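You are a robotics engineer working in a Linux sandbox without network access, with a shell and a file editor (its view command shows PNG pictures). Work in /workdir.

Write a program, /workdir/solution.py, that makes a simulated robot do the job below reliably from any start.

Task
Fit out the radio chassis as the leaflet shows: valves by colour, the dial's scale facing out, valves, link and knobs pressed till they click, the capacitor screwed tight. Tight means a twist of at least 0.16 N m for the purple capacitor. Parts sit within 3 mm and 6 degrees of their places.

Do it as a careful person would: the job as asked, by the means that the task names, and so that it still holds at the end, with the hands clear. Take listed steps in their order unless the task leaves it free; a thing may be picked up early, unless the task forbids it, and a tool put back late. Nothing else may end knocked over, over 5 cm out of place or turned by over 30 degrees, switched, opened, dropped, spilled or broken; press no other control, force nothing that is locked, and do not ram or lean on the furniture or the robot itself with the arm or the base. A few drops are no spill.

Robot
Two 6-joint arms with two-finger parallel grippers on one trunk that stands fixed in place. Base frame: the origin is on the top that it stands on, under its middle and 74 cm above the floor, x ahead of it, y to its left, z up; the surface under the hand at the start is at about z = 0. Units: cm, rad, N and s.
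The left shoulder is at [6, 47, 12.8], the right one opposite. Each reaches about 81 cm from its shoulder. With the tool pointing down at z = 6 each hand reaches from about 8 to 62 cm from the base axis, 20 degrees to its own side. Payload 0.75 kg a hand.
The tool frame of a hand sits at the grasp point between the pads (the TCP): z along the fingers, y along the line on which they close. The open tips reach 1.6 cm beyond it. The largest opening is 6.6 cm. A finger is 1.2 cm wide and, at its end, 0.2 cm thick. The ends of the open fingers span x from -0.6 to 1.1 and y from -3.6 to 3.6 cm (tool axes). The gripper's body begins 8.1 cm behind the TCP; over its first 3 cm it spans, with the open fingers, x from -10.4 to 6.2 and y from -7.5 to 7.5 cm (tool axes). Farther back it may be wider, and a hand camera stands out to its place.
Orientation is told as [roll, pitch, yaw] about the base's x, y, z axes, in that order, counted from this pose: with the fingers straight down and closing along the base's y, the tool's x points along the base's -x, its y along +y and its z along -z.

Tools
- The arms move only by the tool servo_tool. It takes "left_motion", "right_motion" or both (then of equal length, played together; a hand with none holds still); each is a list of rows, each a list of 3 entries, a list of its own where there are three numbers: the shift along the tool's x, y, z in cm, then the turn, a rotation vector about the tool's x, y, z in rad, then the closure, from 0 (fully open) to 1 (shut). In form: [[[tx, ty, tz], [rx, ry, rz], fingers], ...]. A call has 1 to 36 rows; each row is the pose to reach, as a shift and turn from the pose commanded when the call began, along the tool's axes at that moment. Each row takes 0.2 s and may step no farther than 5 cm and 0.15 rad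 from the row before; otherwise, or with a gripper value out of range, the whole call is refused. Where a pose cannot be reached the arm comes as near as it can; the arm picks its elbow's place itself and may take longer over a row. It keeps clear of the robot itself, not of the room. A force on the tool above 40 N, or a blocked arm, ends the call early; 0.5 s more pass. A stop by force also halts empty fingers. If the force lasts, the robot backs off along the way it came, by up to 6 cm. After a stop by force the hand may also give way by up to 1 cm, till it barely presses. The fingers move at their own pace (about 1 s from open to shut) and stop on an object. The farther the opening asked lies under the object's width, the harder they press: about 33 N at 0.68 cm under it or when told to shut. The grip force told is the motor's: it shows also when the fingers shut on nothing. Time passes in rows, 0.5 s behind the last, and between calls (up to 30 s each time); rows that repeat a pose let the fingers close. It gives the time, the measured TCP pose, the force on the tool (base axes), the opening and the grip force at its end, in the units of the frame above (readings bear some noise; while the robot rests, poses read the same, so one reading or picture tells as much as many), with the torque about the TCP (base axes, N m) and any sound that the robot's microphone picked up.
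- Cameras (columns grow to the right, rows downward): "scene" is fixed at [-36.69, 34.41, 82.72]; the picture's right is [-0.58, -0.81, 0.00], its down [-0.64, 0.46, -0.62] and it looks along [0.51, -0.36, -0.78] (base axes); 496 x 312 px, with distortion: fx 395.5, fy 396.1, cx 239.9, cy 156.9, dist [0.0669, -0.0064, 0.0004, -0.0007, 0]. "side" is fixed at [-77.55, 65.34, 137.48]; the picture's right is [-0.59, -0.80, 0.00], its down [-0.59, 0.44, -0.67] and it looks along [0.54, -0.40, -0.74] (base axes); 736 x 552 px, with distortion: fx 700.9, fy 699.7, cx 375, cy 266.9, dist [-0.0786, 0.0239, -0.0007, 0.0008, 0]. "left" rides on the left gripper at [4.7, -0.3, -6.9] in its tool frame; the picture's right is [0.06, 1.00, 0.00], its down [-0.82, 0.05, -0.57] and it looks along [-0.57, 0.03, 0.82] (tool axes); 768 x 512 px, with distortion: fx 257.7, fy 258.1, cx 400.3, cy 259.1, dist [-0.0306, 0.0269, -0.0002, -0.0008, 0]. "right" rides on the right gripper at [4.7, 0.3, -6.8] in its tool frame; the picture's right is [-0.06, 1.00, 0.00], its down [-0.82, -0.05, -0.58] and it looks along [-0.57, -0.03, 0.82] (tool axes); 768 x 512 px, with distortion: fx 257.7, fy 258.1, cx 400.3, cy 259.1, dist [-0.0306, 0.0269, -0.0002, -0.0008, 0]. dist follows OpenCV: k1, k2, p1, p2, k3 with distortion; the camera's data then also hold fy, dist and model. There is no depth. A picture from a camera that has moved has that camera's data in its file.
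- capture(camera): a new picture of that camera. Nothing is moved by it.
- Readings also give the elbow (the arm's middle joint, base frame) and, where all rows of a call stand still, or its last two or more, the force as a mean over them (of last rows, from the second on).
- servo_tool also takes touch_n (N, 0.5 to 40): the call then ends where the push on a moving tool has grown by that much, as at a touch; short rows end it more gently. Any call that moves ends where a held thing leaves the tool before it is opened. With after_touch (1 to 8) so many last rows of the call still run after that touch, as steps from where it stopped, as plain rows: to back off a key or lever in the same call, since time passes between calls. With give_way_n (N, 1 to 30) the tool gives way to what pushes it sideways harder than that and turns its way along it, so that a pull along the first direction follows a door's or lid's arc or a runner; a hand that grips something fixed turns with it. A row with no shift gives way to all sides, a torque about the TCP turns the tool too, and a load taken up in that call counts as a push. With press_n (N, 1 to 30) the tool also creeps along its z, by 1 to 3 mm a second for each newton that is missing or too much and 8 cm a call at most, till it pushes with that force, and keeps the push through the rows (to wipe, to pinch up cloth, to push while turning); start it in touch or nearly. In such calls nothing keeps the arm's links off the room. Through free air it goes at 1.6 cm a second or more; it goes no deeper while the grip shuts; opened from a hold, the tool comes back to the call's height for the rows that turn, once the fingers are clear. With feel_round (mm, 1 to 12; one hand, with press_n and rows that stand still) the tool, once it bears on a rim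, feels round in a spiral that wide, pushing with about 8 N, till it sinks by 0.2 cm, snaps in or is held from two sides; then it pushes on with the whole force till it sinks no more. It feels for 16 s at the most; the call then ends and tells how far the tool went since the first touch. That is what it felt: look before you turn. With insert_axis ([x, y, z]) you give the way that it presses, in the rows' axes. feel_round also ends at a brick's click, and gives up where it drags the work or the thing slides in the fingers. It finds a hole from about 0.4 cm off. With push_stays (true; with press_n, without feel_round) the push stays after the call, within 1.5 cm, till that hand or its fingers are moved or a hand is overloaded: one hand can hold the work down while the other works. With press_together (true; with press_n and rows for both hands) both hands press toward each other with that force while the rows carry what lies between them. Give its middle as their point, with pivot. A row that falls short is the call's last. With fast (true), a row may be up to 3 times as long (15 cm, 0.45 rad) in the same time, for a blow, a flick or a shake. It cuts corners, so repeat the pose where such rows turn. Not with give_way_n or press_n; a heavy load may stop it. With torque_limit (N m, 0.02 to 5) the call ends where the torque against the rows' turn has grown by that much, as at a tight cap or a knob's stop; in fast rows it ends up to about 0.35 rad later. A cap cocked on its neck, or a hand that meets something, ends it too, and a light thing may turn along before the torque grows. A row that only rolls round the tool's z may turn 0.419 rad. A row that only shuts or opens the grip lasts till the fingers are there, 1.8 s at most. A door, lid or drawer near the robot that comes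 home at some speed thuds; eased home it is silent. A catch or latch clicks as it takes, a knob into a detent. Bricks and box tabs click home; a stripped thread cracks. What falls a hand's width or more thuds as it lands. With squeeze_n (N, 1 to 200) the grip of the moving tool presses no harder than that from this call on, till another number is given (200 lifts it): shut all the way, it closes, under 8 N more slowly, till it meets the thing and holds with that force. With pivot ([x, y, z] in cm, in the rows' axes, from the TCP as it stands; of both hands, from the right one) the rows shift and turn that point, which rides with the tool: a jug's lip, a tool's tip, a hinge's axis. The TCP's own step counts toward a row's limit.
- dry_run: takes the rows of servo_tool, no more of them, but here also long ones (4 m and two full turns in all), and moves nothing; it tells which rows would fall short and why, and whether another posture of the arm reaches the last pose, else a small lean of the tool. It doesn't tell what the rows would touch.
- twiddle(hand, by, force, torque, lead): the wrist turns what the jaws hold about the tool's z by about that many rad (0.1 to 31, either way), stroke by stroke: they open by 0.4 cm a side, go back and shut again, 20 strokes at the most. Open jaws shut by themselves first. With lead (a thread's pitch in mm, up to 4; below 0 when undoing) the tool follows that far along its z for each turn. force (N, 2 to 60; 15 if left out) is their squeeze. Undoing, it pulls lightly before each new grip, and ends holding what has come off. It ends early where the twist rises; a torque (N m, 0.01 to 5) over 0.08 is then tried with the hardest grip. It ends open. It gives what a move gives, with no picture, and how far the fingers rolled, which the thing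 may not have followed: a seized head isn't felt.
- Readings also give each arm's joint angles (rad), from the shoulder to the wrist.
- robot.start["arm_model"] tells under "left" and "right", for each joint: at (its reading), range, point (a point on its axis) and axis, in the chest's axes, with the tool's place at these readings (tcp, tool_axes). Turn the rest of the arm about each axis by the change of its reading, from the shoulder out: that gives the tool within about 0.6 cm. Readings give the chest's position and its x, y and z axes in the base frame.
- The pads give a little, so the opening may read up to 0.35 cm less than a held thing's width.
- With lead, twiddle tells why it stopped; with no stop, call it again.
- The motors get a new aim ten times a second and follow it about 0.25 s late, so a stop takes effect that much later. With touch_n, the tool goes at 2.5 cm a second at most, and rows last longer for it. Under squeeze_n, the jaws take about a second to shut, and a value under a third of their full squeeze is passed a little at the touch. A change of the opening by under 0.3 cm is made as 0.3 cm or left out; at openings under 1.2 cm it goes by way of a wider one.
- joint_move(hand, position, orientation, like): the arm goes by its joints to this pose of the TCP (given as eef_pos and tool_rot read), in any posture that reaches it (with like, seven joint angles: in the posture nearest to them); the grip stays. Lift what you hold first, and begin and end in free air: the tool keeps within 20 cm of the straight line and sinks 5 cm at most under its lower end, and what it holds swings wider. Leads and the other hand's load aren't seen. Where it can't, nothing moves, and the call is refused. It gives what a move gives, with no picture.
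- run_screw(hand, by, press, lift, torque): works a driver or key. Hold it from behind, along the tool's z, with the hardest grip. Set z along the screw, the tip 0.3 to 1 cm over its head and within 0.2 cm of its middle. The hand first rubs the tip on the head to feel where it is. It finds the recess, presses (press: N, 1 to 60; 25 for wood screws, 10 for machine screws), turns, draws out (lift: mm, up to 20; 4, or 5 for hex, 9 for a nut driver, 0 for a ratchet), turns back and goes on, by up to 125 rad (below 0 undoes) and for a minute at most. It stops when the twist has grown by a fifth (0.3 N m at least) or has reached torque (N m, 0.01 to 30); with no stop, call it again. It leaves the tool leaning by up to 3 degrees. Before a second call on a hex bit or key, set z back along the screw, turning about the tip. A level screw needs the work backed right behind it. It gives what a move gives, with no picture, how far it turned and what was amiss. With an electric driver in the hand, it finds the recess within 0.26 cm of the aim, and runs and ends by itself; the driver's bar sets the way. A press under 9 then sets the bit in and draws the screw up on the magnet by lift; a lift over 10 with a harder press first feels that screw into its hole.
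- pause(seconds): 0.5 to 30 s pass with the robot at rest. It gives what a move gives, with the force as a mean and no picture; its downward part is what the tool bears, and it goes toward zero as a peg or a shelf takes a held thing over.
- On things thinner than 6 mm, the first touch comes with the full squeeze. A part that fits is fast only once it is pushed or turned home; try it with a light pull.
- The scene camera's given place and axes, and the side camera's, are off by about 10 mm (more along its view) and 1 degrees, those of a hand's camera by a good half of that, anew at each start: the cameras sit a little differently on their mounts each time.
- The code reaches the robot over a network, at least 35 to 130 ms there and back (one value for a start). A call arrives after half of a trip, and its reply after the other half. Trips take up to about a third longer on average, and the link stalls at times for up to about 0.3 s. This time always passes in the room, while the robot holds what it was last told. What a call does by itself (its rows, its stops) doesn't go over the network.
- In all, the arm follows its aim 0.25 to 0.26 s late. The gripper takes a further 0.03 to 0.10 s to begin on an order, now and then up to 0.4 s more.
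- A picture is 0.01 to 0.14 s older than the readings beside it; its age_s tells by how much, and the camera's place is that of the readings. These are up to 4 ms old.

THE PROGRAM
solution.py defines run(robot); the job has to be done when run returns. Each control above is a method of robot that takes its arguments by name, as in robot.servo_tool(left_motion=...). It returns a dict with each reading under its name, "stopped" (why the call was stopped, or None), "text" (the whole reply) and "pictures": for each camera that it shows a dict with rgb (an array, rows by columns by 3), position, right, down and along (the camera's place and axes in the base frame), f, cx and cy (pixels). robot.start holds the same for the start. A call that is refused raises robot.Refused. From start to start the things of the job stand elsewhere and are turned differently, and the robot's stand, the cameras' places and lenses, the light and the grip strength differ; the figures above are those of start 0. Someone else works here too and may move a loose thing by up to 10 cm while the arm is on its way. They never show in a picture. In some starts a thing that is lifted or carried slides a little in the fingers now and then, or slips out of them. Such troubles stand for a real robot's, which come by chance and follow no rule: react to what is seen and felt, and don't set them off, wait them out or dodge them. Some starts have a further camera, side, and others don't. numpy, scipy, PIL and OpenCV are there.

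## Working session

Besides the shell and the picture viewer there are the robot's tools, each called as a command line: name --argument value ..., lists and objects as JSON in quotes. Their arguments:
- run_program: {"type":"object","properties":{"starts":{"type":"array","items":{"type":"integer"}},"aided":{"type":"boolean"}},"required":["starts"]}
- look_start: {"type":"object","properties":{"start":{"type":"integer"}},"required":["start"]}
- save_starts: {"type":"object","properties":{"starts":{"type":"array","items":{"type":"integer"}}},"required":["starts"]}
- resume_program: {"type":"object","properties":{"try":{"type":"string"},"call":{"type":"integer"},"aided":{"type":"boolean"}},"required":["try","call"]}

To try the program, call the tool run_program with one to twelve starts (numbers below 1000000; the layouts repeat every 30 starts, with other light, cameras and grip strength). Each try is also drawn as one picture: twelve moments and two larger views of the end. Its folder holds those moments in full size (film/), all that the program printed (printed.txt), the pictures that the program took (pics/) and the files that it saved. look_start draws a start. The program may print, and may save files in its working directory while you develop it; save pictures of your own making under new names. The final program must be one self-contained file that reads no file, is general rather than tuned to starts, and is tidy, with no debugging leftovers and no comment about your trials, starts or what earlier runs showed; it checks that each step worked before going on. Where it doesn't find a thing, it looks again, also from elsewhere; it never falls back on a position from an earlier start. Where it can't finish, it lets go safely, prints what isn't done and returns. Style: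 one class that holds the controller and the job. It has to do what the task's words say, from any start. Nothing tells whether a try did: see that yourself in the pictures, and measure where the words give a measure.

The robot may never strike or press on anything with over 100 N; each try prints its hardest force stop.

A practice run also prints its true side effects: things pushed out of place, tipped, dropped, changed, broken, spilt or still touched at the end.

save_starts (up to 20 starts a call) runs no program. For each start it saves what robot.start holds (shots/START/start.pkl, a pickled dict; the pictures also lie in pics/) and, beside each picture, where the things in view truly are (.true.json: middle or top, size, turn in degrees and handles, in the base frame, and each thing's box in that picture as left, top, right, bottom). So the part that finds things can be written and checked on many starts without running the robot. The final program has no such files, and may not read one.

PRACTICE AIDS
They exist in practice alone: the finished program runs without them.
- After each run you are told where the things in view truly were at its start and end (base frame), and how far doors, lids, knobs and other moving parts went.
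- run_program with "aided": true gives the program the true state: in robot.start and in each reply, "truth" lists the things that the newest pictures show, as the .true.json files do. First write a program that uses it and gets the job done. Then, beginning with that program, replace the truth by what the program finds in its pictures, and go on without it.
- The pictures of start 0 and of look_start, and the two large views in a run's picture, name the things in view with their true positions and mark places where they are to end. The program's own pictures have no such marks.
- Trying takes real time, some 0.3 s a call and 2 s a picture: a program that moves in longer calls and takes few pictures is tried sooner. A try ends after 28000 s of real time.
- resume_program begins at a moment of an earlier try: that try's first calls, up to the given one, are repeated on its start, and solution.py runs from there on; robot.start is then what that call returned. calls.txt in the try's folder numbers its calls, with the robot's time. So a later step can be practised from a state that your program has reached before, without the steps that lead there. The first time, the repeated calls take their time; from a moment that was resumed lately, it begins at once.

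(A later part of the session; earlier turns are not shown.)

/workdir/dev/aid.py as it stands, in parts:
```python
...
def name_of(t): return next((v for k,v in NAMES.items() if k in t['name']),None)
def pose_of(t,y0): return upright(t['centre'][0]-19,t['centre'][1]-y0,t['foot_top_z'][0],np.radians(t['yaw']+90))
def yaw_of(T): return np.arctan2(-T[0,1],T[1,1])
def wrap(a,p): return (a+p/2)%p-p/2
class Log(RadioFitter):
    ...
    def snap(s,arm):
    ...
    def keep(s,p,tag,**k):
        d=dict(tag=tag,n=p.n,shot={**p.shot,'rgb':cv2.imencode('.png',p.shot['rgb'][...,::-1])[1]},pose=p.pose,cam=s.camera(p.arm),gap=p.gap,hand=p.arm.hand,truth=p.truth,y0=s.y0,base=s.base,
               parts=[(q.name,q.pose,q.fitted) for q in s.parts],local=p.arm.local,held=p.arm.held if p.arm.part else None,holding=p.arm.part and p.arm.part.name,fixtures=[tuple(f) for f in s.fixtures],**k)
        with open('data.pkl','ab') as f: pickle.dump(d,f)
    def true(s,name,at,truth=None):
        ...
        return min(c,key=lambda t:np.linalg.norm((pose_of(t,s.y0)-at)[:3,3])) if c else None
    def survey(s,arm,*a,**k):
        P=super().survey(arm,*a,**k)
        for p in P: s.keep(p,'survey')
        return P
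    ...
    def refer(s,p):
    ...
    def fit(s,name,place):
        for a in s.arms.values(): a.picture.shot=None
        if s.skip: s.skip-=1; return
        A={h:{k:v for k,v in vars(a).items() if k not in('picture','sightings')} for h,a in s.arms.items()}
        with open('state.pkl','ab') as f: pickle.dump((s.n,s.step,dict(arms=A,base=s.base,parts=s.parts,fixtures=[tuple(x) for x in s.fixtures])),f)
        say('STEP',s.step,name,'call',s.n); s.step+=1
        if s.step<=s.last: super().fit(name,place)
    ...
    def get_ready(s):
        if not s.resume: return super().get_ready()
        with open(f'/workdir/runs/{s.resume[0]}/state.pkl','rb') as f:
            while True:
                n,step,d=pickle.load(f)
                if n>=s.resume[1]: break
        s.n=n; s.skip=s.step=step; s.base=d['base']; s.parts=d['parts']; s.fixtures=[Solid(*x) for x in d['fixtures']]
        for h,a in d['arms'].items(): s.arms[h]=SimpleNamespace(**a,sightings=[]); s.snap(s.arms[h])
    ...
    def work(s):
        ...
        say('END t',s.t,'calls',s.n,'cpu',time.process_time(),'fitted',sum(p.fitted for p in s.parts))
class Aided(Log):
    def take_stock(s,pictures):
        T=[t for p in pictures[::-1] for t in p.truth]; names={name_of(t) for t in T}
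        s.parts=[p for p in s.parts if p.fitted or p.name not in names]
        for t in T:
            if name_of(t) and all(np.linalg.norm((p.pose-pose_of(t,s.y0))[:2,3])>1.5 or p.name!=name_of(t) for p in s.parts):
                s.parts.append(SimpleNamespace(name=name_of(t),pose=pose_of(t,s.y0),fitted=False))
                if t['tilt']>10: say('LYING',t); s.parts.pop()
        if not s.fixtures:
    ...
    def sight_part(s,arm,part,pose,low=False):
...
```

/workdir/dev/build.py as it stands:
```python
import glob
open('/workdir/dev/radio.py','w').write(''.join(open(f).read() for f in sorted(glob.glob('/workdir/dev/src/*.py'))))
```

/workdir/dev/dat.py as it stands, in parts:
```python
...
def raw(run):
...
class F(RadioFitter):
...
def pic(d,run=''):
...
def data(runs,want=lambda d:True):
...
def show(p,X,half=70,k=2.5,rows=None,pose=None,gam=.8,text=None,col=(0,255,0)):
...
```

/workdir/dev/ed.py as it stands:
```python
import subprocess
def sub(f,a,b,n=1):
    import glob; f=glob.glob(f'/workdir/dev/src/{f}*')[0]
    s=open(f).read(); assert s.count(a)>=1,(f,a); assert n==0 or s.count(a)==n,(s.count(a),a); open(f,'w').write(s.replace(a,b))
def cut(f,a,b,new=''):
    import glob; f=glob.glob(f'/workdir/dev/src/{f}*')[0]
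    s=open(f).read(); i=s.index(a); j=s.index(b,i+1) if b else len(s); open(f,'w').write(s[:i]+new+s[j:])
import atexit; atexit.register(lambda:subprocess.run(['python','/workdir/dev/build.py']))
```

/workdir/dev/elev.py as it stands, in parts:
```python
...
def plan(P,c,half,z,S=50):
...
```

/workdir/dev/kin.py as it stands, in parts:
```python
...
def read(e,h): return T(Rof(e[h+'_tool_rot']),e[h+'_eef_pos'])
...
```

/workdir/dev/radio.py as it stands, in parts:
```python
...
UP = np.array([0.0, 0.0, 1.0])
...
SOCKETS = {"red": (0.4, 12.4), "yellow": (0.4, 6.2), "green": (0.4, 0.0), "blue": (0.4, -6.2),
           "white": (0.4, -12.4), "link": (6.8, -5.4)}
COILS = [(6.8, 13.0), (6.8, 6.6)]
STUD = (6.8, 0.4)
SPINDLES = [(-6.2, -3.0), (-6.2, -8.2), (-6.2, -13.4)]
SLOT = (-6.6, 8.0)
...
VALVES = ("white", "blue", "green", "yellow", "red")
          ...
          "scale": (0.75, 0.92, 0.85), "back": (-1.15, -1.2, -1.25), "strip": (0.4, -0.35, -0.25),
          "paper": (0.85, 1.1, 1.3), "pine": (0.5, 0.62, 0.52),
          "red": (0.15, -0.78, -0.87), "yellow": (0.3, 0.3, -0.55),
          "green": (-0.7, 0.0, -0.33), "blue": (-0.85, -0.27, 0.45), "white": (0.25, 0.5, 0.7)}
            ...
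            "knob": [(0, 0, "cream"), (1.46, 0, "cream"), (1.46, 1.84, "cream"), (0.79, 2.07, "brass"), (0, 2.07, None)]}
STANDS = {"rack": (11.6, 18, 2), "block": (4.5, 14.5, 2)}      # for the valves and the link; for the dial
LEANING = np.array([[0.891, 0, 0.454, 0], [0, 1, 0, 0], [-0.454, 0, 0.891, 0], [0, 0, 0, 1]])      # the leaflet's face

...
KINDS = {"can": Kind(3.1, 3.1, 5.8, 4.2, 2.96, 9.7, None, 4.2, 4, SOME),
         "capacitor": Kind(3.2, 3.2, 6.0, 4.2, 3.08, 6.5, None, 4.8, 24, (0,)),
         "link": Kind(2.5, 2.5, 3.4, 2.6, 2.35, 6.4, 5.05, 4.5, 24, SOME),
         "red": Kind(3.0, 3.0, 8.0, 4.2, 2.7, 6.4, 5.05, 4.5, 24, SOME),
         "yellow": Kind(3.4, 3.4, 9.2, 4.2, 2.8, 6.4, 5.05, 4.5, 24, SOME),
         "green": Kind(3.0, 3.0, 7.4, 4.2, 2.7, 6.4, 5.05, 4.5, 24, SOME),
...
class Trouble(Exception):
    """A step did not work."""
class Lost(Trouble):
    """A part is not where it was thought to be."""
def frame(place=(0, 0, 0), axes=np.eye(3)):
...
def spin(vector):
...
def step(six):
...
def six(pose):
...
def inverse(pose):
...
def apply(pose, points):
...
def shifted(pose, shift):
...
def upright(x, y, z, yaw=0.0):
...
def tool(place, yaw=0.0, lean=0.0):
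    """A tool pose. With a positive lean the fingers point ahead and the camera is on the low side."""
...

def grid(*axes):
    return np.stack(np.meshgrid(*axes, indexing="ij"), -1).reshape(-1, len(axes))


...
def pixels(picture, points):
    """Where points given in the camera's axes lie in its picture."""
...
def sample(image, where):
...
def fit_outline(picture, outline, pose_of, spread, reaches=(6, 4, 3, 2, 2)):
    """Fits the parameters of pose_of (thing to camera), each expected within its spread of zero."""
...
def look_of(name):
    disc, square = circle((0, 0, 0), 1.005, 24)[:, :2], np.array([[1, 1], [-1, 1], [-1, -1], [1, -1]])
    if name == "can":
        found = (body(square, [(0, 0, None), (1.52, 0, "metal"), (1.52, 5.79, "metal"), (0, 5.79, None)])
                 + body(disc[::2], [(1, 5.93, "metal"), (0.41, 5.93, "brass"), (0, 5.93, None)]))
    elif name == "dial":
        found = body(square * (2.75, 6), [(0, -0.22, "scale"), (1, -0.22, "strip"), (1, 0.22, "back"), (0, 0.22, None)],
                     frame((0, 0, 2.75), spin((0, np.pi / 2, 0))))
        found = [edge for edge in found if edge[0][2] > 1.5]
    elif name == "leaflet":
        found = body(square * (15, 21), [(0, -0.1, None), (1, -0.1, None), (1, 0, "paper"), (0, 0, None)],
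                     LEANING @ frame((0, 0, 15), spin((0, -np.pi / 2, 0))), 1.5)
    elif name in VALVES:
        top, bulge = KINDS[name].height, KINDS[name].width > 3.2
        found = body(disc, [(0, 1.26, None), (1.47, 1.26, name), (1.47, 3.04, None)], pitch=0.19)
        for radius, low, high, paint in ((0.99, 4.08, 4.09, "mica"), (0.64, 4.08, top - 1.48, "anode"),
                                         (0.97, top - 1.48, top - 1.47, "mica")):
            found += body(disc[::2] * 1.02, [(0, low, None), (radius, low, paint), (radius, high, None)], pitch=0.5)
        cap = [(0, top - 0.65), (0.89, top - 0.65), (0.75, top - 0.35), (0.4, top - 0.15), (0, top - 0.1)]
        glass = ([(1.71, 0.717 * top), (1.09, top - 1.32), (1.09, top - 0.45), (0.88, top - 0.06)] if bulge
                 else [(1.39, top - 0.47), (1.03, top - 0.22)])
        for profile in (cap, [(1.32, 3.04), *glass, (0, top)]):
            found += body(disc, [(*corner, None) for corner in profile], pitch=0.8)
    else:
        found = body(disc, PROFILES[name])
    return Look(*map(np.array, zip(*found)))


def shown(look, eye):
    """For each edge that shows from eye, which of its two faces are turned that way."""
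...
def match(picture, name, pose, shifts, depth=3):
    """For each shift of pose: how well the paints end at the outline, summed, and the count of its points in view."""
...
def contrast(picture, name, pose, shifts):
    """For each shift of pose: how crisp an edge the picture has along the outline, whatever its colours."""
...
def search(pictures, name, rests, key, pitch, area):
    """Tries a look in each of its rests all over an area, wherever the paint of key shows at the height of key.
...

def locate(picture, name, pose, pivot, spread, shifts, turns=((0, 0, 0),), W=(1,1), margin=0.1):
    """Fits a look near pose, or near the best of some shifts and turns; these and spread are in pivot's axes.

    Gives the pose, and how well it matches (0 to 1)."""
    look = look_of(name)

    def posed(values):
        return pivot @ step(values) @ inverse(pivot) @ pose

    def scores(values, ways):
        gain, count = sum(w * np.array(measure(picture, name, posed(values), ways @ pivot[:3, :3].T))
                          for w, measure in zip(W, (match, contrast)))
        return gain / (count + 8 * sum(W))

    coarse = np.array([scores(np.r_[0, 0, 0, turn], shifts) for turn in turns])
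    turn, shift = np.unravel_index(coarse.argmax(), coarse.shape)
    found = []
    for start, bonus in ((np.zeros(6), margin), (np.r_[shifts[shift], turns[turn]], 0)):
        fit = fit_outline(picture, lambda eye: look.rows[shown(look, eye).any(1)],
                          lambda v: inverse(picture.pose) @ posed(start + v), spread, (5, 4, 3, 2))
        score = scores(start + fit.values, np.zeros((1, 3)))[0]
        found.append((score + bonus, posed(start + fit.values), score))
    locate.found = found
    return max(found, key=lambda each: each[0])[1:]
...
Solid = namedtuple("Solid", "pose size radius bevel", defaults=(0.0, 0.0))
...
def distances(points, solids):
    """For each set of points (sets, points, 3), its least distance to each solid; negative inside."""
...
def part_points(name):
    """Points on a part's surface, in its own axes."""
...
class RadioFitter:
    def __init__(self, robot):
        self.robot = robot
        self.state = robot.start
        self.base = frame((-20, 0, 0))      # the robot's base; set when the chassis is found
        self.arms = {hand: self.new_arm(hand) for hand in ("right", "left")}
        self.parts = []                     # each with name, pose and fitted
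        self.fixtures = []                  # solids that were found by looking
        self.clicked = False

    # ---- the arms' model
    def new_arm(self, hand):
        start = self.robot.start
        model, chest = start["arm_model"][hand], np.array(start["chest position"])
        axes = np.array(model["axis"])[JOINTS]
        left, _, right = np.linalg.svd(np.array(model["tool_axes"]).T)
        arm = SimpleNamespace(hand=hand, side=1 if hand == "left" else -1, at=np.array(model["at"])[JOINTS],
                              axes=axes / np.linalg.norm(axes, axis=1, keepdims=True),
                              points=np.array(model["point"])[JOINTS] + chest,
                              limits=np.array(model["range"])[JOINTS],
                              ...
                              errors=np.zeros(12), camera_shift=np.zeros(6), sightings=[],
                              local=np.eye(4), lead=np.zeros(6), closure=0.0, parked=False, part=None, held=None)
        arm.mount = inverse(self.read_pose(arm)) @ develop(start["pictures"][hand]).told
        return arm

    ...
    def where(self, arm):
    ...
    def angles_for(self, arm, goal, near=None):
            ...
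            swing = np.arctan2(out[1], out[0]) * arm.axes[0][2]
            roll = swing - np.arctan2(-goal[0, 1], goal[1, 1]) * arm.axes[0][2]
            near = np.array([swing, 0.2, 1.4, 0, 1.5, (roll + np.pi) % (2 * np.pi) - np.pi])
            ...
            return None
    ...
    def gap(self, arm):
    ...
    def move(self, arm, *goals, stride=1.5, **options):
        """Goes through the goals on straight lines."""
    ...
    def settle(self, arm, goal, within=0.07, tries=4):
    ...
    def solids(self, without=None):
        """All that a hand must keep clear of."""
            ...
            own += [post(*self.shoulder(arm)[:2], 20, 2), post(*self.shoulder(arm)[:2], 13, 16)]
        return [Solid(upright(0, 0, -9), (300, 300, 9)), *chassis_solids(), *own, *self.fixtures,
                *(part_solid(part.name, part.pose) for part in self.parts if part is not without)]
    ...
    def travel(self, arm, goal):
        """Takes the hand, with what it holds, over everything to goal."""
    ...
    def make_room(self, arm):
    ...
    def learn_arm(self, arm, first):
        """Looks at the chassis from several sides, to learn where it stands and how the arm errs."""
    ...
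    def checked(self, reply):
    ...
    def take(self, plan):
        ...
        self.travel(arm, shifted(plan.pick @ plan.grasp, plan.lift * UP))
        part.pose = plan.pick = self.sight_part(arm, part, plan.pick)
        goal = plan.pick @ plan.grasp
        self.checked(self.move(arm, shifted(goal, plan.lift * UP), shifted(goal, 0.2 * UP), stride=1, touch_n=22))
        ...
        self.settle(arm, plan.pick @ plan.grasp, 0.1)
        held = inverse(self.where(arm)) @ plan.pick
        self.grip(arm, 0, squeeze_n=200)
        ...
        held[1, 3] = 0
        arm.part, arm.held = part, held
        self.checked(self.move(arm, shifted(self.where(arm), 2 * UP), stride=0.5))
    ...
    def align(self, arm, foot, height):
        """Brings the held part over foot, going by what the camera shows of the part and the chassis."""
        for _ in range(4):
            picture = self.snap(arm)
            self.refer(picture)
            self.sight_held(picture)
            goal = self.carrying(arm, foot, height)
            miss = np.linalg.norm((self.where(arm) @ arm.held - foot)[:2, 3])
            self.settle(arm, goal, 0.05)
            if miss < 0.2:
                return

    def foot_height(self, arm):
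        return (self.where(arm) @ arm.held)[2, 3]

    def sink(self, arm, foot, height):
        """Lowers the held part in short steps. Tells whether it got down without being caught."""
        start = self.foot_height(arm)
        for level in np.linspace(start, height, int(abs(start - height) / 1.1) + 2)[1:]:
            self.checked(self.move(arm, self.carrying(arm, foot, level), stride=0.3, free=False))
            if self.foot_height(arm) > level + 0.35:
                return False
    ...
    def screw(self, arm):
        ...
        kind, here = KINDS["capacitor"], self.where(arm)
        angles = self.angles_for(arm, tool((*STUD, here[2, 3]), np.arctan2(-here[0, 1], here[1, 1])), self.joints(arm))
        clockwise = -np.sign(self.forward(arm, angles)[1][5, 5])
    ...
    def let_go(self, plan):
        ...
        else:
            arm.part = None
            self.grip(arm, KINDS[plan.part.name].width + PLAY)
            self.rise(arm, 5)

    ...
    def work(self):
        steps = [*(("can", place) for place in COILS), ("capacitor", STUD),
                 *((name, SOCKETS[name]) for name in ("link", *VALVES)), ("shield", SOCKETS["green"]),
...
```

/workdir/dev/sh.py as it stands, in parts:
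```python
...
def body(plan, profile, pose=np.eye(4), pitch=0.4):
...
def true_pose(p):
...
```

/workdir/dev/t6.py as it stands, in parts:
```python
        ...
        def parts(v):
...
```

```bash
cd /workdir/dev; python - <<'E'
from ed import *
sub('3w','''        found = [edge for edge in found if edge[0][2] > 1.5]
''','''        found = [edge for edge in found if 1.5 < edge[0][2] < 5.4 or edge[0][2] > 5.4 and abs(edge[0][1]) < 5.2]
        found += [edge for edge in body(square * (0.23, 5.25), [(1, 5.4, None), (1, 5.5, "strip"), (0, 5.5, None)], pitch=0.05)
                  if edge[0][2] > 5.49 and abs(edge[0][1]) > 5.24]
''')
cut('3w','def locate(',None,'''def rate(picture, name, pose, shifts=np.zeros((1, 3))):
    """For each shift of pose: how well a look matches the picture, from 0 to 1."""
    gain, count = np.add(match(picture, name, pose, shifts), np.multiply(2, contrast(picture, name, pose, shifts)))
    return gain / (count + 24)


def locate(picture, name, pose, pivot, spread, shifts, yaws=(0,), margin=0.0):
    """Fits a look near pose or, if that is better by margin, near the best of some shifts and yaws.

    These and spread are in pivot's axes. Gives the pose and its rating."""
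    look = look_of(name)

    def posed(values):
        return pivot @ step(values) @ inverse(pivot) @ pose

    def fitted(start):
        fit = fit_outline(picture, lambda eye: look.rows[shown(look, eye).any(1)],
                          lambda values: inverse(picture.pose) @ posed(start + values), spread, (5, 4, 3, 2))
        return posed(start + fit.values), rate(picture, name, posed(start + fit.values))[0]

    coarse = np.array([rate(picture, name, posed((0, 0, 0, 0, 0, yaw)), shifts @ pivot[:3, :3].T) for yaw in yaws])
    turn, shift = np.unravel_index(coarse.argmax(), coarse.shape)
    near, far = fitted(np.zeros(6)), fitted(np.r_[shifts[shift], 0, 0, yaws[turn]])
    return far if far[1] > near[1] + margin else near


def relocate(picture, name, pose, reach):
    """Seeks a part that stands or lies within reach of pose. Gives its pose and its rating."""
    round_ = KINDS[name].turns > 4 and pose[2, 2] > 0.9
    for pitch, yaw in ((reach / 9, 0.03), (0.06, 0.01)):
        steps = np.arange(-9, 10) * pitch
        pivot = frame(apply(pose, KINDS[name].height / 2 * UP), spin((0, 0, heading(pose))))
        yaws = [0] if round_ else np.arange(-2, 3) * yaw * (1 if name == "dial" else 3)
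        pose, rating = locate(picture, name, pose, pivot, [0.3, 0.04 if name == "dial" else 0.3, 0.12, 1e-5, 1e-5,
                                                           1e-5 if round_ else 0.05], grid(steps, steps, [0]), yaws)
    return pose, rating
''')
sub('2geo','''def grid(''','''def heading(pose):
    return np.arctan2(-pose[0, 1], pose[1, 1])


def grid(''')
sub('9job','np.arctan2(-here[0, 1], here[1, 1])','heading(here)')
sub('5arm','np.arctan2(-goal[0, 1], goal[1, 1])','heading(goal)')
E
cat > lo3.py <<'E'
from sh import true_pose
from dat import *
import collections,time
rng=np.random.default_rng(0); R=collections.defaultdict(list)
kinds=sys.argv[1].split(',') if len(sys.argv)>1 and sys.argv[1]!='all' else KINDS
tags=sys.argv[2].split(',')
for p in data(sys.argv[3] if len(sys.argv)>3 else '014,015',lambda d:d.get('name') in kinds and d['tag'] in tags):
    T=true_pose(p); name=p.name; k=KINDS[name]
    if T is None: continue
    tl=p.pose@inverse(p.cam); ax=upright(0,0,0,yaw_of(tl))[:3,:3]
    w=1.2 if p.tag=='close' else .45; t0=time.time()
    g=shifted(T,(*rng.normal(0,.3 if p.tag=='close' else .1,2),0))@upright(0,0,0,rng.normal(0,.03 if p.tag=='close' else .01))
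    q,sc=relocate(p,name,g,w); a=[]; t0=time.time()-t0
    if p.tag=='close':
      for i in range(3):
        an=rng.random()*6.28; g=shifted(T,(3+3*rng.random())*np.array([np.cos(an),np.sin(an),0]))
        if any(np.linalg.norm((pose_of(t,p.y0)-g)[:2,3])<3 for t in p.truth if name_of(t)): continue
        a.append(relocate(p,name,g,w)[1])
    R[name,p.tag].append((sc,*(q-T)[:3,3]@ax,max(a,default=0),57*(k.turns<5)*wrap(yaw_of(q)-yaw_of(T),6.283),t0))
for k in kinds:
 for tag in tags:
    a=np.array(R[k,tag]); print(k[:5].ljust(5),tag.ljust(5),len(a),'score',np.percentile(a[:,0],[0,10,50]),'med',np.median(a[:,1:4],0),'err',np.percentile(np.hypot(a[:,1],a[:,2]),[50,90,100]),'z',abs(a[:,3]).max().round(2),'absent',np.percentile(a[:,4],[90,100]),'yaw',abs(a[:,5]).max().round(1),'t',a[:,6].max().round(2))
E
python lo3.py all close,low,home
```

```text
can   close 42 score [0.46 0.52 0.6 ] med [-0.06 -0.01  0.05] err [0.1  0.22 0.29] z 0.28 absent [0.19 0.24] yaw 3.9 t 0.1
can   low   42 score [0.47 0.54 0.58] med [-0.04  0.    0.05] err [0.1  0.2  0.25] z 0.21 absent [0. 0.] yaw 2.8 t 0.1
can   home  24 score [0.48 0.49 0.53] med [0.01 0.03 0.1 ] err [0.06 0.12 0.16] z 0.24 absent [0. 0.] yaw 1.7 t 0.1
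capac close 17 score [0.42 0.49 0.6 ] med [-0.04 -0.05  0.08] err [0.15 0.29 0.42] z 0.18 absent [0.17 0.19] yaw 0.0 t 0.04
capac low   17 score [0.45 0.47 0.52] med [-0.1  -0.03  0.09] err [0.12 0.29 0.34] z 0.15 absent [0. 0.] yaw 0.0 t 0.04
capac home  10 score [0.42 0.42 0.47] med [0.01 0.01 0.1 ] err [0.02 0.11 0.12] z 0.19 absent [0. 0.] yaw 0.0 t 0.04
link  close 10 score [0.45 0.47 0.49] med [-0.06  0.07  0.07] err [0.16 0.23 0.26] z 0.16 absent [0.16 0.17] yaw 0.0 t 0.03
link  low   10 score [0.41 0.45 0.5 ] med [-0.04  0.04  0.1 ] err [0.18 0.26 0.27] z 0.18 absent [0. 0.] yaw 0.0 t 0.03
link  home  10 score [0.24 0.26 0.29] med [-0.05 -0.01  0.08] err [0.07 0.13 0.22] z 0.13 absent [0. 0.] yaw 0.0 t 0.03
red   close 10 score [0.36 0.38 0.41] med [-0.08  0.05  0.09] err [0.12 0.29 0.35] z 0.25 absent [0.15 0.15] yaw 0.0 t 0.05
red   low   10 score [0.44 0.44 0.48] med [-0.07  0.01  0.13] err [0.12 0.32 0.35] z 0.23 absent [0. 0.] yaw 0.0 t 0.05
red   home  10 score [0.33 0.33 0.38] med [-0.05 -0.02 -0.02] err [0.07 0.15 0.18] z 0.15 absent [0. 0.] yaw 0.0 t 0.05
yello close 10 score [0.32 0.33 0.35] med [-0.14  0.13  0.04] err [0.27 0.41 0.49] z 0.22 absent [0.14 0.17] yaw 0.0 t 0.06
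yello low   10 score [0.38 0.4  0.46] med [-0.12  0.08  0.07] err [0.22 0.37 0.45] z 0.17 absent [0. 0.] yaw 0.0 t 0.05
yello home  10 score [0.24 0.25 0.32] med [0.02 0.03 0.04] err [0.08 0.12 0.17] z 0.16 absent [0. 0.] yaw 0.0 t 0.05
green close 10 score [0.39 0.4  0.44] med [-0.19  0.07  0.16] err [0.23 0.39 0.48] z 0.2 absent [0.15 0.24] yaw 0.0 t 0.05
green low   10 score [0.43 0.45 0.47] med [-0.15  0.04  0.18] err [0.18 0.37 0.41] z 0.3 absent [0. 0.] yaw 0.0 t 0.05
green home  10 score [0.3  0.31 0.38] med [-0.05 -0.    0.01] err [0.06 0.16 0.18] z 0.23 absent [0. 0.] yaw 0.0 t 0.05
blue  close 10 score [0.4  0.4  0.43] med [-0.1   0.03  0.08] err [0.15 0.25 0.35] z 0.17 absent [0.12 0.13] yaw 0.0 t 0.05
blue  low   10 score [0.4  0.42 0.47] med [-0.05 -0.02  0.05] err [0.11 0.26 0.29] z 0.08 absent [0. 0.] yaw 0.0 t 0.05
blue  home  10 score [0.36 0.38 0.43] med [-0.01 -0.03 -0.08] err [0.06 0.1  0.18] z 0.25 absent [0. 0.] yaw 0.0 t 0.05
white close 10 score [0.34 0.37 0.42] med [-0.14  0.01  0.17] err [0.18 0.27 0.29] z 0.28 absent [0.17 0.23] yaw 0.0 t 0.06
white low   10 score [0.13 0.25 0.31] med [ 0.06 -0.01  0.04] err [0.21 0.27 0.38] z 0.11 absent [0. 0.] yaw 0.0 t 0.05
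white home  9 score [0.31 0.34 0.37] med [ 0.03 -0.03  0.1 ] err [0.07 0.17 0.18] z 0.29 absent [0. 0.] yaw 0.0 t 0.05
shiel close 10 score [0.43 0.48 0.49] med [ 0.14 -0.06  0.05] err [0.17 0.34 0.36] z 0.18 absent [0.11 0.11] yaw 0.0 t 0.05
shiel low   10 score [0.42 0.43 0.45] med [ 0.21 -0.1   0.07] err [0.26 0.38 0.39] z 0.21 absent [0. 0.] yaw 0.0 t 0.04
shiel home  10 score [0.33 0.34 0.36] med [-0.07 -0.09  0.09] err [0.15 0.17 0.17] z 0.28 absent [0. 0.] yaw 0.0 t 0.04
dial  close 10 score [0.41 0.47 0.56] med [0.08 0.01 0.04] err [0.11 0.36 0.9 ] z 0.19 absent [0.5  0.51] yaw 0.9 t 0.16
dial  low   10 score [0.35 0.35 0.38] med [0.15 0.09 0.06] err [0.15 0.33 0.34] z 0.28 absent [0. 0.] yaw 0.6 t 0.15
dial  home  9 score [0.43 0.44 0.48] med [0.06 0.12 0.01] err [0.15 0.21 0.29] z 0.1 absent [0. 0.] yaw 0.4 t 0.15
knob  close 32 score [0.59 0.6  0.69] med [0.11 0.01 0.1 ] err [0.13 0.3  0.45] z 0.29 absent [0.11 0.14] yaw 0.0 t 0.04
knob  low   32 score [0.43 0.5  0.55] med [0.14 0.03 0.12] err [0.18 0.39 0.5 ] z 0.26 absent [0. 0.] yaw 0.0 t 0.04
knob  home  26 score [0.33 0.43 0.54] med [-0.   -0.02 -0.01] err [0.05 0.11 0.22] z 0.14 absent [0. 0.] yaw 0.0 t 0.04
```

```bash
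cd /workdir/dev; python - <<'E'
from ed import *
sub('1head','''"paper": (0.85, 1.1, 1.3), "pine": (0.5, 0.62, 0.52),
          "red"''','''"paper": (0.85, 1.1, 1.3), "red"''')
sub('1head','''STANDS = {"rack": (11.6, 18, 2), "block": (4.5, 14.5, 2)}      # for the valves and the link; for the dial
''','''# How a loose part is sought: by a paint, that paint's height, and the height of the part's foot on its stand.
SIGNS = {"dial": ("strip", 6.1, 0.6), "can": ("metal", 5.8, 0), "capacitor": ("purple", 3.5, 0), "knob": ("cream", 2, 0),
         "shield": ("hollow", 6, 0), "link": ("black", 2.5, 0.9), **{name: (name, 2.8, 0.9) for name in VALVES[::-1]}}
STEPS = [*(("can", place) for place in COILS), ("capacitor", STUD), *((name, SOCKETS[name]) for name in ("link", *VALVES)),
         ("shield", SOCKETS["green"]), ("dial", SLOT), *(("knob", place) for place in SPINDLES)]
SEEN = 0.27                                # the least rating of a part that is in plain view
''')
sub('5arm','''        self.clicked = False
''','''        self.mirages = []                   # where a close look did not show the part that was thought to be there
        self.clicked = False
''')
sub('5arm','part=None, held=None)','part=None, held=None, taken=None)')
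cut('8find','    def survey(',None,'''    def survey(self, arm, round_=0):
        """Pictures of an arm's side of the table; each round looks from elsewhere."""
        self.make_room(arm)
        pictures = []
        for x, y in ((27, 30), (22, 41), (15, 27), (6, 25)):
            yaw, higher = arm.side * (0, -0.6, 0.5)[round_ % 3], 2 * (round_ % 3)
            with contextlib.suppress(Trouble):
                self.travel(arm, self.base @ tool((x + higher, arm.side * (y - higher), 22 + higher), yaw, -0.2))
                pictures.append(self.snap(arm))
        return pictures

    def area(self, xs, ys):
        return np.array([xs, ys]) + self.base[:2, 3:]

    def missing(self, name):
        return sum(step_name == name for step_name, _ in STEPS) - sum(part.name == name for part in self.parts)

    def vacant(self, name, pose):
        """Whether a part could be at pose, given all that is known to be elsewhere."""
        middle = apply(pose, KINDS[name].height / 2 * UP)
        return (distances(middle[None, None], self.solids()[1:]).min() > 0.4 * KINDS[name].width
                and all(other != name or np.linalg.norm((pose - mirage)[:3, 3]) > 1.5 for other, mirage in self.mirages))

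    def seek(self, pictures, name):
        """Adds the missing parts of a kind that the pictures show."""
        paint, height, foot = SIGNS[name]
        yaws = {"can": np.arange(6) * np.pi / 12, "dial": np.arange(96) * np.pi / 48}.get(name, [0])
        rests = [upright(0, 0, foot, yaw) for yaw in yaws]
        found = []
        for score, pose in search(pictures, name, rests, (paint, height), 0.33, self.area((-4, 45), (-56, 56))):
            views = [picture for picture in pictures if in_view(picture, name, pose) > 0.7]
            if score > 0.12 and views and self.vacant(name, pose):
                pose, rating = max((relocate(picture, name, pose, 1.2) for picture in views), key=lambda each: each[1])
                found.append((score + rating, shifted(pose, (foot - pose[2, 3]) * UP)))
        for merit, pose in sorted(found, key=lambda each: -each[0]):
            if self.missing(name) and merit > 0.5 and self.vacant(name, pose):
                self.parts.append(SimpleNamespace(name=name, pose=pose, fitted=False))

    def seek_leaflet(self, pictures):
        rests = [upright(0, 0, 0, yaw) for yaw in np.arange(-0.5, 0.51, 0.04)]
        score, pose = next(search(pictures, "leaflet", rests, ("paper", 6), 1, self.area((28, 48), (-30, 30))))
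        if score > 0.4:
            self.fixtures["leaflet"] = Solid(pose @ LEANING @ frame((0.5, 0, 0)), (1, 42, 30))

    def take_stock(self, pictures):
        if "leaflet" not in self.fixtures:
            self.seek_leaflet(pictures)
        for name in SIGNS:
            if self.missing(name):
                self.seek(pictures, name)
        for part in self.parts:
            if part.name == "dial" and "block" not in self.fixtures:
                self.fixtures["block"] = Solid(shifted(part.pose, -part.pose[2, 3] * UP), (4.5, 14.5, 2))

    def get_ready(self):
        """Calibrates both arms and finds all parts, looking again while some are missing."""
        pictures = []
        for hand in ("right", "left"):
            self.learn_arm(self.arms[hand], hand == "right")
            pictures += self.survey(self.arms[hand])
        self.take_stock(pictures)
        for round_ in (1, 2):
            if any(map(self.missing, SIGNS)) or "leaflet" not in self.fixtures:
                self.take_stock([picture for arm in self.arms.values() for picture in self.survey(arm, round_)])

    def look_around(self, name, plan, round_):
        """Looks for a part that is missing, first on the side where it was last."""
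        arms = sorted(self.arms.values(), key=lambda arm: plan is None or arm is not plan.arm)
        for arm in arms:
            if self.missing(name):
                self.take_stock(self.survey(arm, round_))

    def lose(self, part):
        self.parts = [other for other in self.parts if other is not part]
        return Lost(f"the {part.name} is not where it was")

    def sight_held(self, picture):
        """Notes how the held part has moved in the fingers, and whether it is still there."""
        arm, here = picture.arm, self.where(picture.arm)
        name, kind, pose = arm.part.name, KINDS[arm.part.name], here @ arm.held
        if self.gap(arm) < 0.6 * kind.gap:
            raise Lost(f"the {name} has slipped out")
        slid = (here @ arm.taken - pose)[2, 3]
        pivot = frame(apply(pose, kind.hold * UP), spin((0, 0, heading(here))))
        shifts = grid(np.arange(-0.16, 0.17, 0.08), [0], np.arange(-2, 0.21, 0.06) + slid)
        spread = [0.04 if name == "dial" else 0.1, 0.07, 0.1, 0.008, 0.015, 0.01 if kind.turns <= 4 else 1e-5]
        pose, rating = locate(picture, name, pose, pivot, spread, shifts, margin=0.08)
        if rating > 0.17:
            arm.held = inverse(here) @ pose

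    def is_home(self, arm, part):
        """Looks at a part that was let go. Where it plainly sits too high or askew, notes that."""
        picture, seat = self.snap(arm), part.pose
        self.refer(picture)
        shifts = grid(np.arange(-0.4, 0.41, 0.1), np.arange(-0.4, 0.41, 0.1), np.arange(-0.2, 3, 0.15))
        spread = [0.1, 0.1, 0.1, 1e-5, 1e-5, 0.05 if KINDS[part.name].turns <= 4 else 1e-5]
        pose, rating = locate(picture, part.name, seat, seat, spread, shifts, margin=0.1)
        if rating < SEEN or abs(pose - seat)[:3, 3].max() < 0.45:
            return True
        part.pose = pose
        return False
''')
sub('3w','def rate(','''def in_view(picture, name, pose):
    """What share of a part lies in the free field of a picture."""
    points = apply(inverse(picture.pose) @ pose, part_points(name))
    return (sample(picture.clear, pixels(picture, points)) * (points[:, 2] > 1)).mean()


def rate(''')
sub('5arm','self.fixtures = []                  #','self.fixtures = {}                  #')
sub('6plan','*self.fixtures,','*self.fixtures.values(),')
cut('9job','''        part.pose = plan.pick = self.sight_part(arm, part, plan.pick)
''','''        held = inverse(self.where''','''        for _ in range(4):
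            pose, rating = relocate(self.snap(arm), part.name, plan.pick, 1.2)
            if rating < SEEN:
                raise self.lose(part)
            miss = np.linalg.norm((pose - plan.pick)[:2, 3])
            part.pose = plan.pick = pose
            if miss < 0.4:
                break
            self.checked(self.move(arm, shifted(pose @ plan.grasp, plan.lift * UP)))
        goal = plan.pick @ plan.grasp
        self.checked(self.move(arm, shifted(goal, plan.lift * UP), shifted(goal, 0.2 * UP), stride=1, touch_n=22))
        self.settle(arm, goal, 0.1)
        if np.linalg.norm((self.where(arm) - goal)[:3, 3]) > 0.6:
            raise Trouble(f"the hand does not get down to the {part.name}")
        pose, rating = relocate(self.snap(arm), part.name, plan.pick, 0.45)
        if rating > 0.2:
            part.pose = plan.pick = pose
        self.settle(arm, plan.pick @ plan.grasp, 0.1)
''')
sub('9job','arm.part, arm.held = part, held','arm.part, arm.held, arm.taken = part, held, held')
cut('9job','        steps = [*(("can"','        try:','        steps = list(STEPS)\n')
sub('9job','''        else:
            arm.part = None
''','''        else:
            if arm.part is not None:
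                self.lose(arm.part)
            arm.part = None
''')
E
python - <<'E'
s=open('/workdir/dev/aid.py').read()
i=s.index('class Aided(Log)')
s=s[:i]+'''    def diff(s,name,pose,truth=None,T=None):
        t=s.true(name,pose,truth)
        if t is None: return ''
        q=pose_of(t,s.y0); d=(q-pose)[:3,3]; k=KINDS[name]
        return f"true-est {d if T is None else d@T[:3,:3]}"+(f" dyaw {np.degrees(wrap(yaw_of(q)-yaw_of(pose),2*np.pi/k.turns)):.1f}" if k.turns<5 else '')+f" tilt {t['tilt']}"
    def take_stock(s,pictures):
        old=list(s.parts); t=time.process_time(); super().take_stock(pictures); T=[t for p in pictures for t in p.truth]
        for p in s.parts:
            if not any(p is q for q in old): say('   found',p.name,p.pose[:3,3],s.diff(p.name,p.pose,T))
        say('STOCK missing',[n for n in SIGNS if s.missing(n)],list(s.fixtures),'cpu',round(time.process_time()-t,1))
    def take(s,plan):
        real=radio.relocate
        def spy(p,name,pose,reach):
            q,r=real(p,name,pose,reach); s.keep(p,'close' if reach>1 else 'low',name=name,guess=pose)
            say('   look',p.n,reach,f'{r:.2f}','shift',(q-pose)[:3,3],s.diff(name,q)); return q,r
        radio.relocate=spy
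        try: super().take(plan)
        finally: radio.relocate=real
    def sight_held(s,p):
        arm=p.arm; T=s.where(arm); now=T@arm.held; over=hasattr(p,'fit'); name=arm.part.name
        s.keep(p,'over' if over else 'held',name=name,guess=now); super().sight_held(p); new=T@arm.held
        say('   held',p.n,'over' if over else 'free',f'{rate(p,name,new)[0]:.2f}','shift',(new-now)[:3,3],'lean',np.degrees(six(T@arm.held@inverse(T@arm.taken))[3:]@T[:3,:3]).round(1),s.diff(name,new),'gap',s.gap(arm))
    def is_home(s,arm,part):
        g=part.pose; ok=super().is_home(arm,part); p=arm.picture; s.keep(p,'home',name=part.name,guess=g)
        say('   HOME',part.name,ok,f'{rate(p,part.name,part.pose)[0]:.2f}',(part.pose-g)[:3,3],s.diff(part.name,g)); return ok
    def look_around(s,name,plan,count):
        say('LOOK',name,count,repr(sys.exc_info()[1])); super().look_around(name,plan,count)
'''
s=s.replace("fixtures=[tuple(f) for f in s.fixtures]","fixtures={k:tuple(f) for k,f in s.fixtures.items()}").replace("fixtures=[tuple(x) for x in s.fixtures]","fixtures={k:tuple(f) for k,f in s.fixtures.items()}").replace("s.fixtures=[Solid(*x) for x in d['fixtures']]","s.fixtures={k:Solid(*x) for k,x in d['fixtures'].items()}")
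open('/workdir/dev/aid.py','w').write(s)
E
cat > ../solution.py <<'E'
import sys; sys.path.insert(0,'/workdir/dev')
from aid import *
def run(robot): Log(robot).work()
E
cat > st.py <<'E'
from dat import *
import time
for run in sorted(r for g in sys.argv[1].split(',') for r in glob.glob(f'/workdir/runs/{g}*')):
    run=run.split('/')[-1]; P=[pic(d) for d in raw(run) if d['tag']=='survey' and d['n']<50]; y0=P[0].y0; T=[t for p in P for t in p.truth]
    s=F(); s.base=P[-1].base; s.parts=[]; s.fixtures={}; s.mirages=[]; s.arms={1:1,-1:-1}; s.shoulder=lambda a:apply(s.base,(6,47*a,12.8))
    t0=time.time(); s.take_stock(P); o=''
    for p in s.parts:
        c=[t for t in T if name_of(t)==p.name]; d=min([np.linalg.norm((pose_of(t,y0)-p.pose)[:2,3]) for t in c],default=99)
        if d>.5: o+=f' {p.name} {d:.1f} {p.pose[:2,3]}'
        if p.name=='dial' and c: o+=f' dialyaw {np.degrees(wrap(yaw_of(pose_of(c[0],y0))-yaw_of(p.pose),2*np.pi)):.1f}'
    print(run,[n for n in SIGNS if s.missing(n)],list(s.fixtures),o,f'{time.time()-t0:.0f}s',flush=True)
E
python st.py 014,015_start1 > /tmp/a.txt & python st.py 015_start[2-9]; wait; cat /tmp/a.txt
```

```text
015_start23 [] ['leaflet', 'block']  dial 1.0 [  1.02 -28.38] dialyaw -0.2 can 0.6 [  8.46 -21.79] 20s
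015_start27 [] ['leaflet', 'block']  dialyaw -0.7 19s
015_start3 ['yellow'] ['leaflet', 'block']  dial 1.0 [ -3.18 -33.6 ] dialyaw 0.1 18s
015_start4 [] ['leaflet', 'block']  dialyaw -0.4 19s
015_start7 [] ['leaflet', 'block']  dialyaw -0.3 18s
015_start8 [] ['leaflet', 'block']  dial 0.8 [ -0.61 -26.02] dialyaw -0.3 19s
014_start2 [] ['leaflet', 'block']  dialyaw -0.0 19s
014_start3 ['yellow'] ['leaflet', 'block']  dial 1.0 [ -3.14 -33.61] dialyaw 0.1 18s
015_start10 [] ['leaflet', 'block']  dialyaw 0.5 18s
015_start13 [] ['leaflet', 'block']  dialyaw -1.4 19s
015_start16 [] ['leaflet', 'block']  dialyaw 0.4 19s
015_start19 [] ['leaflet', 'block']  dialyaw -0.2 19s
```

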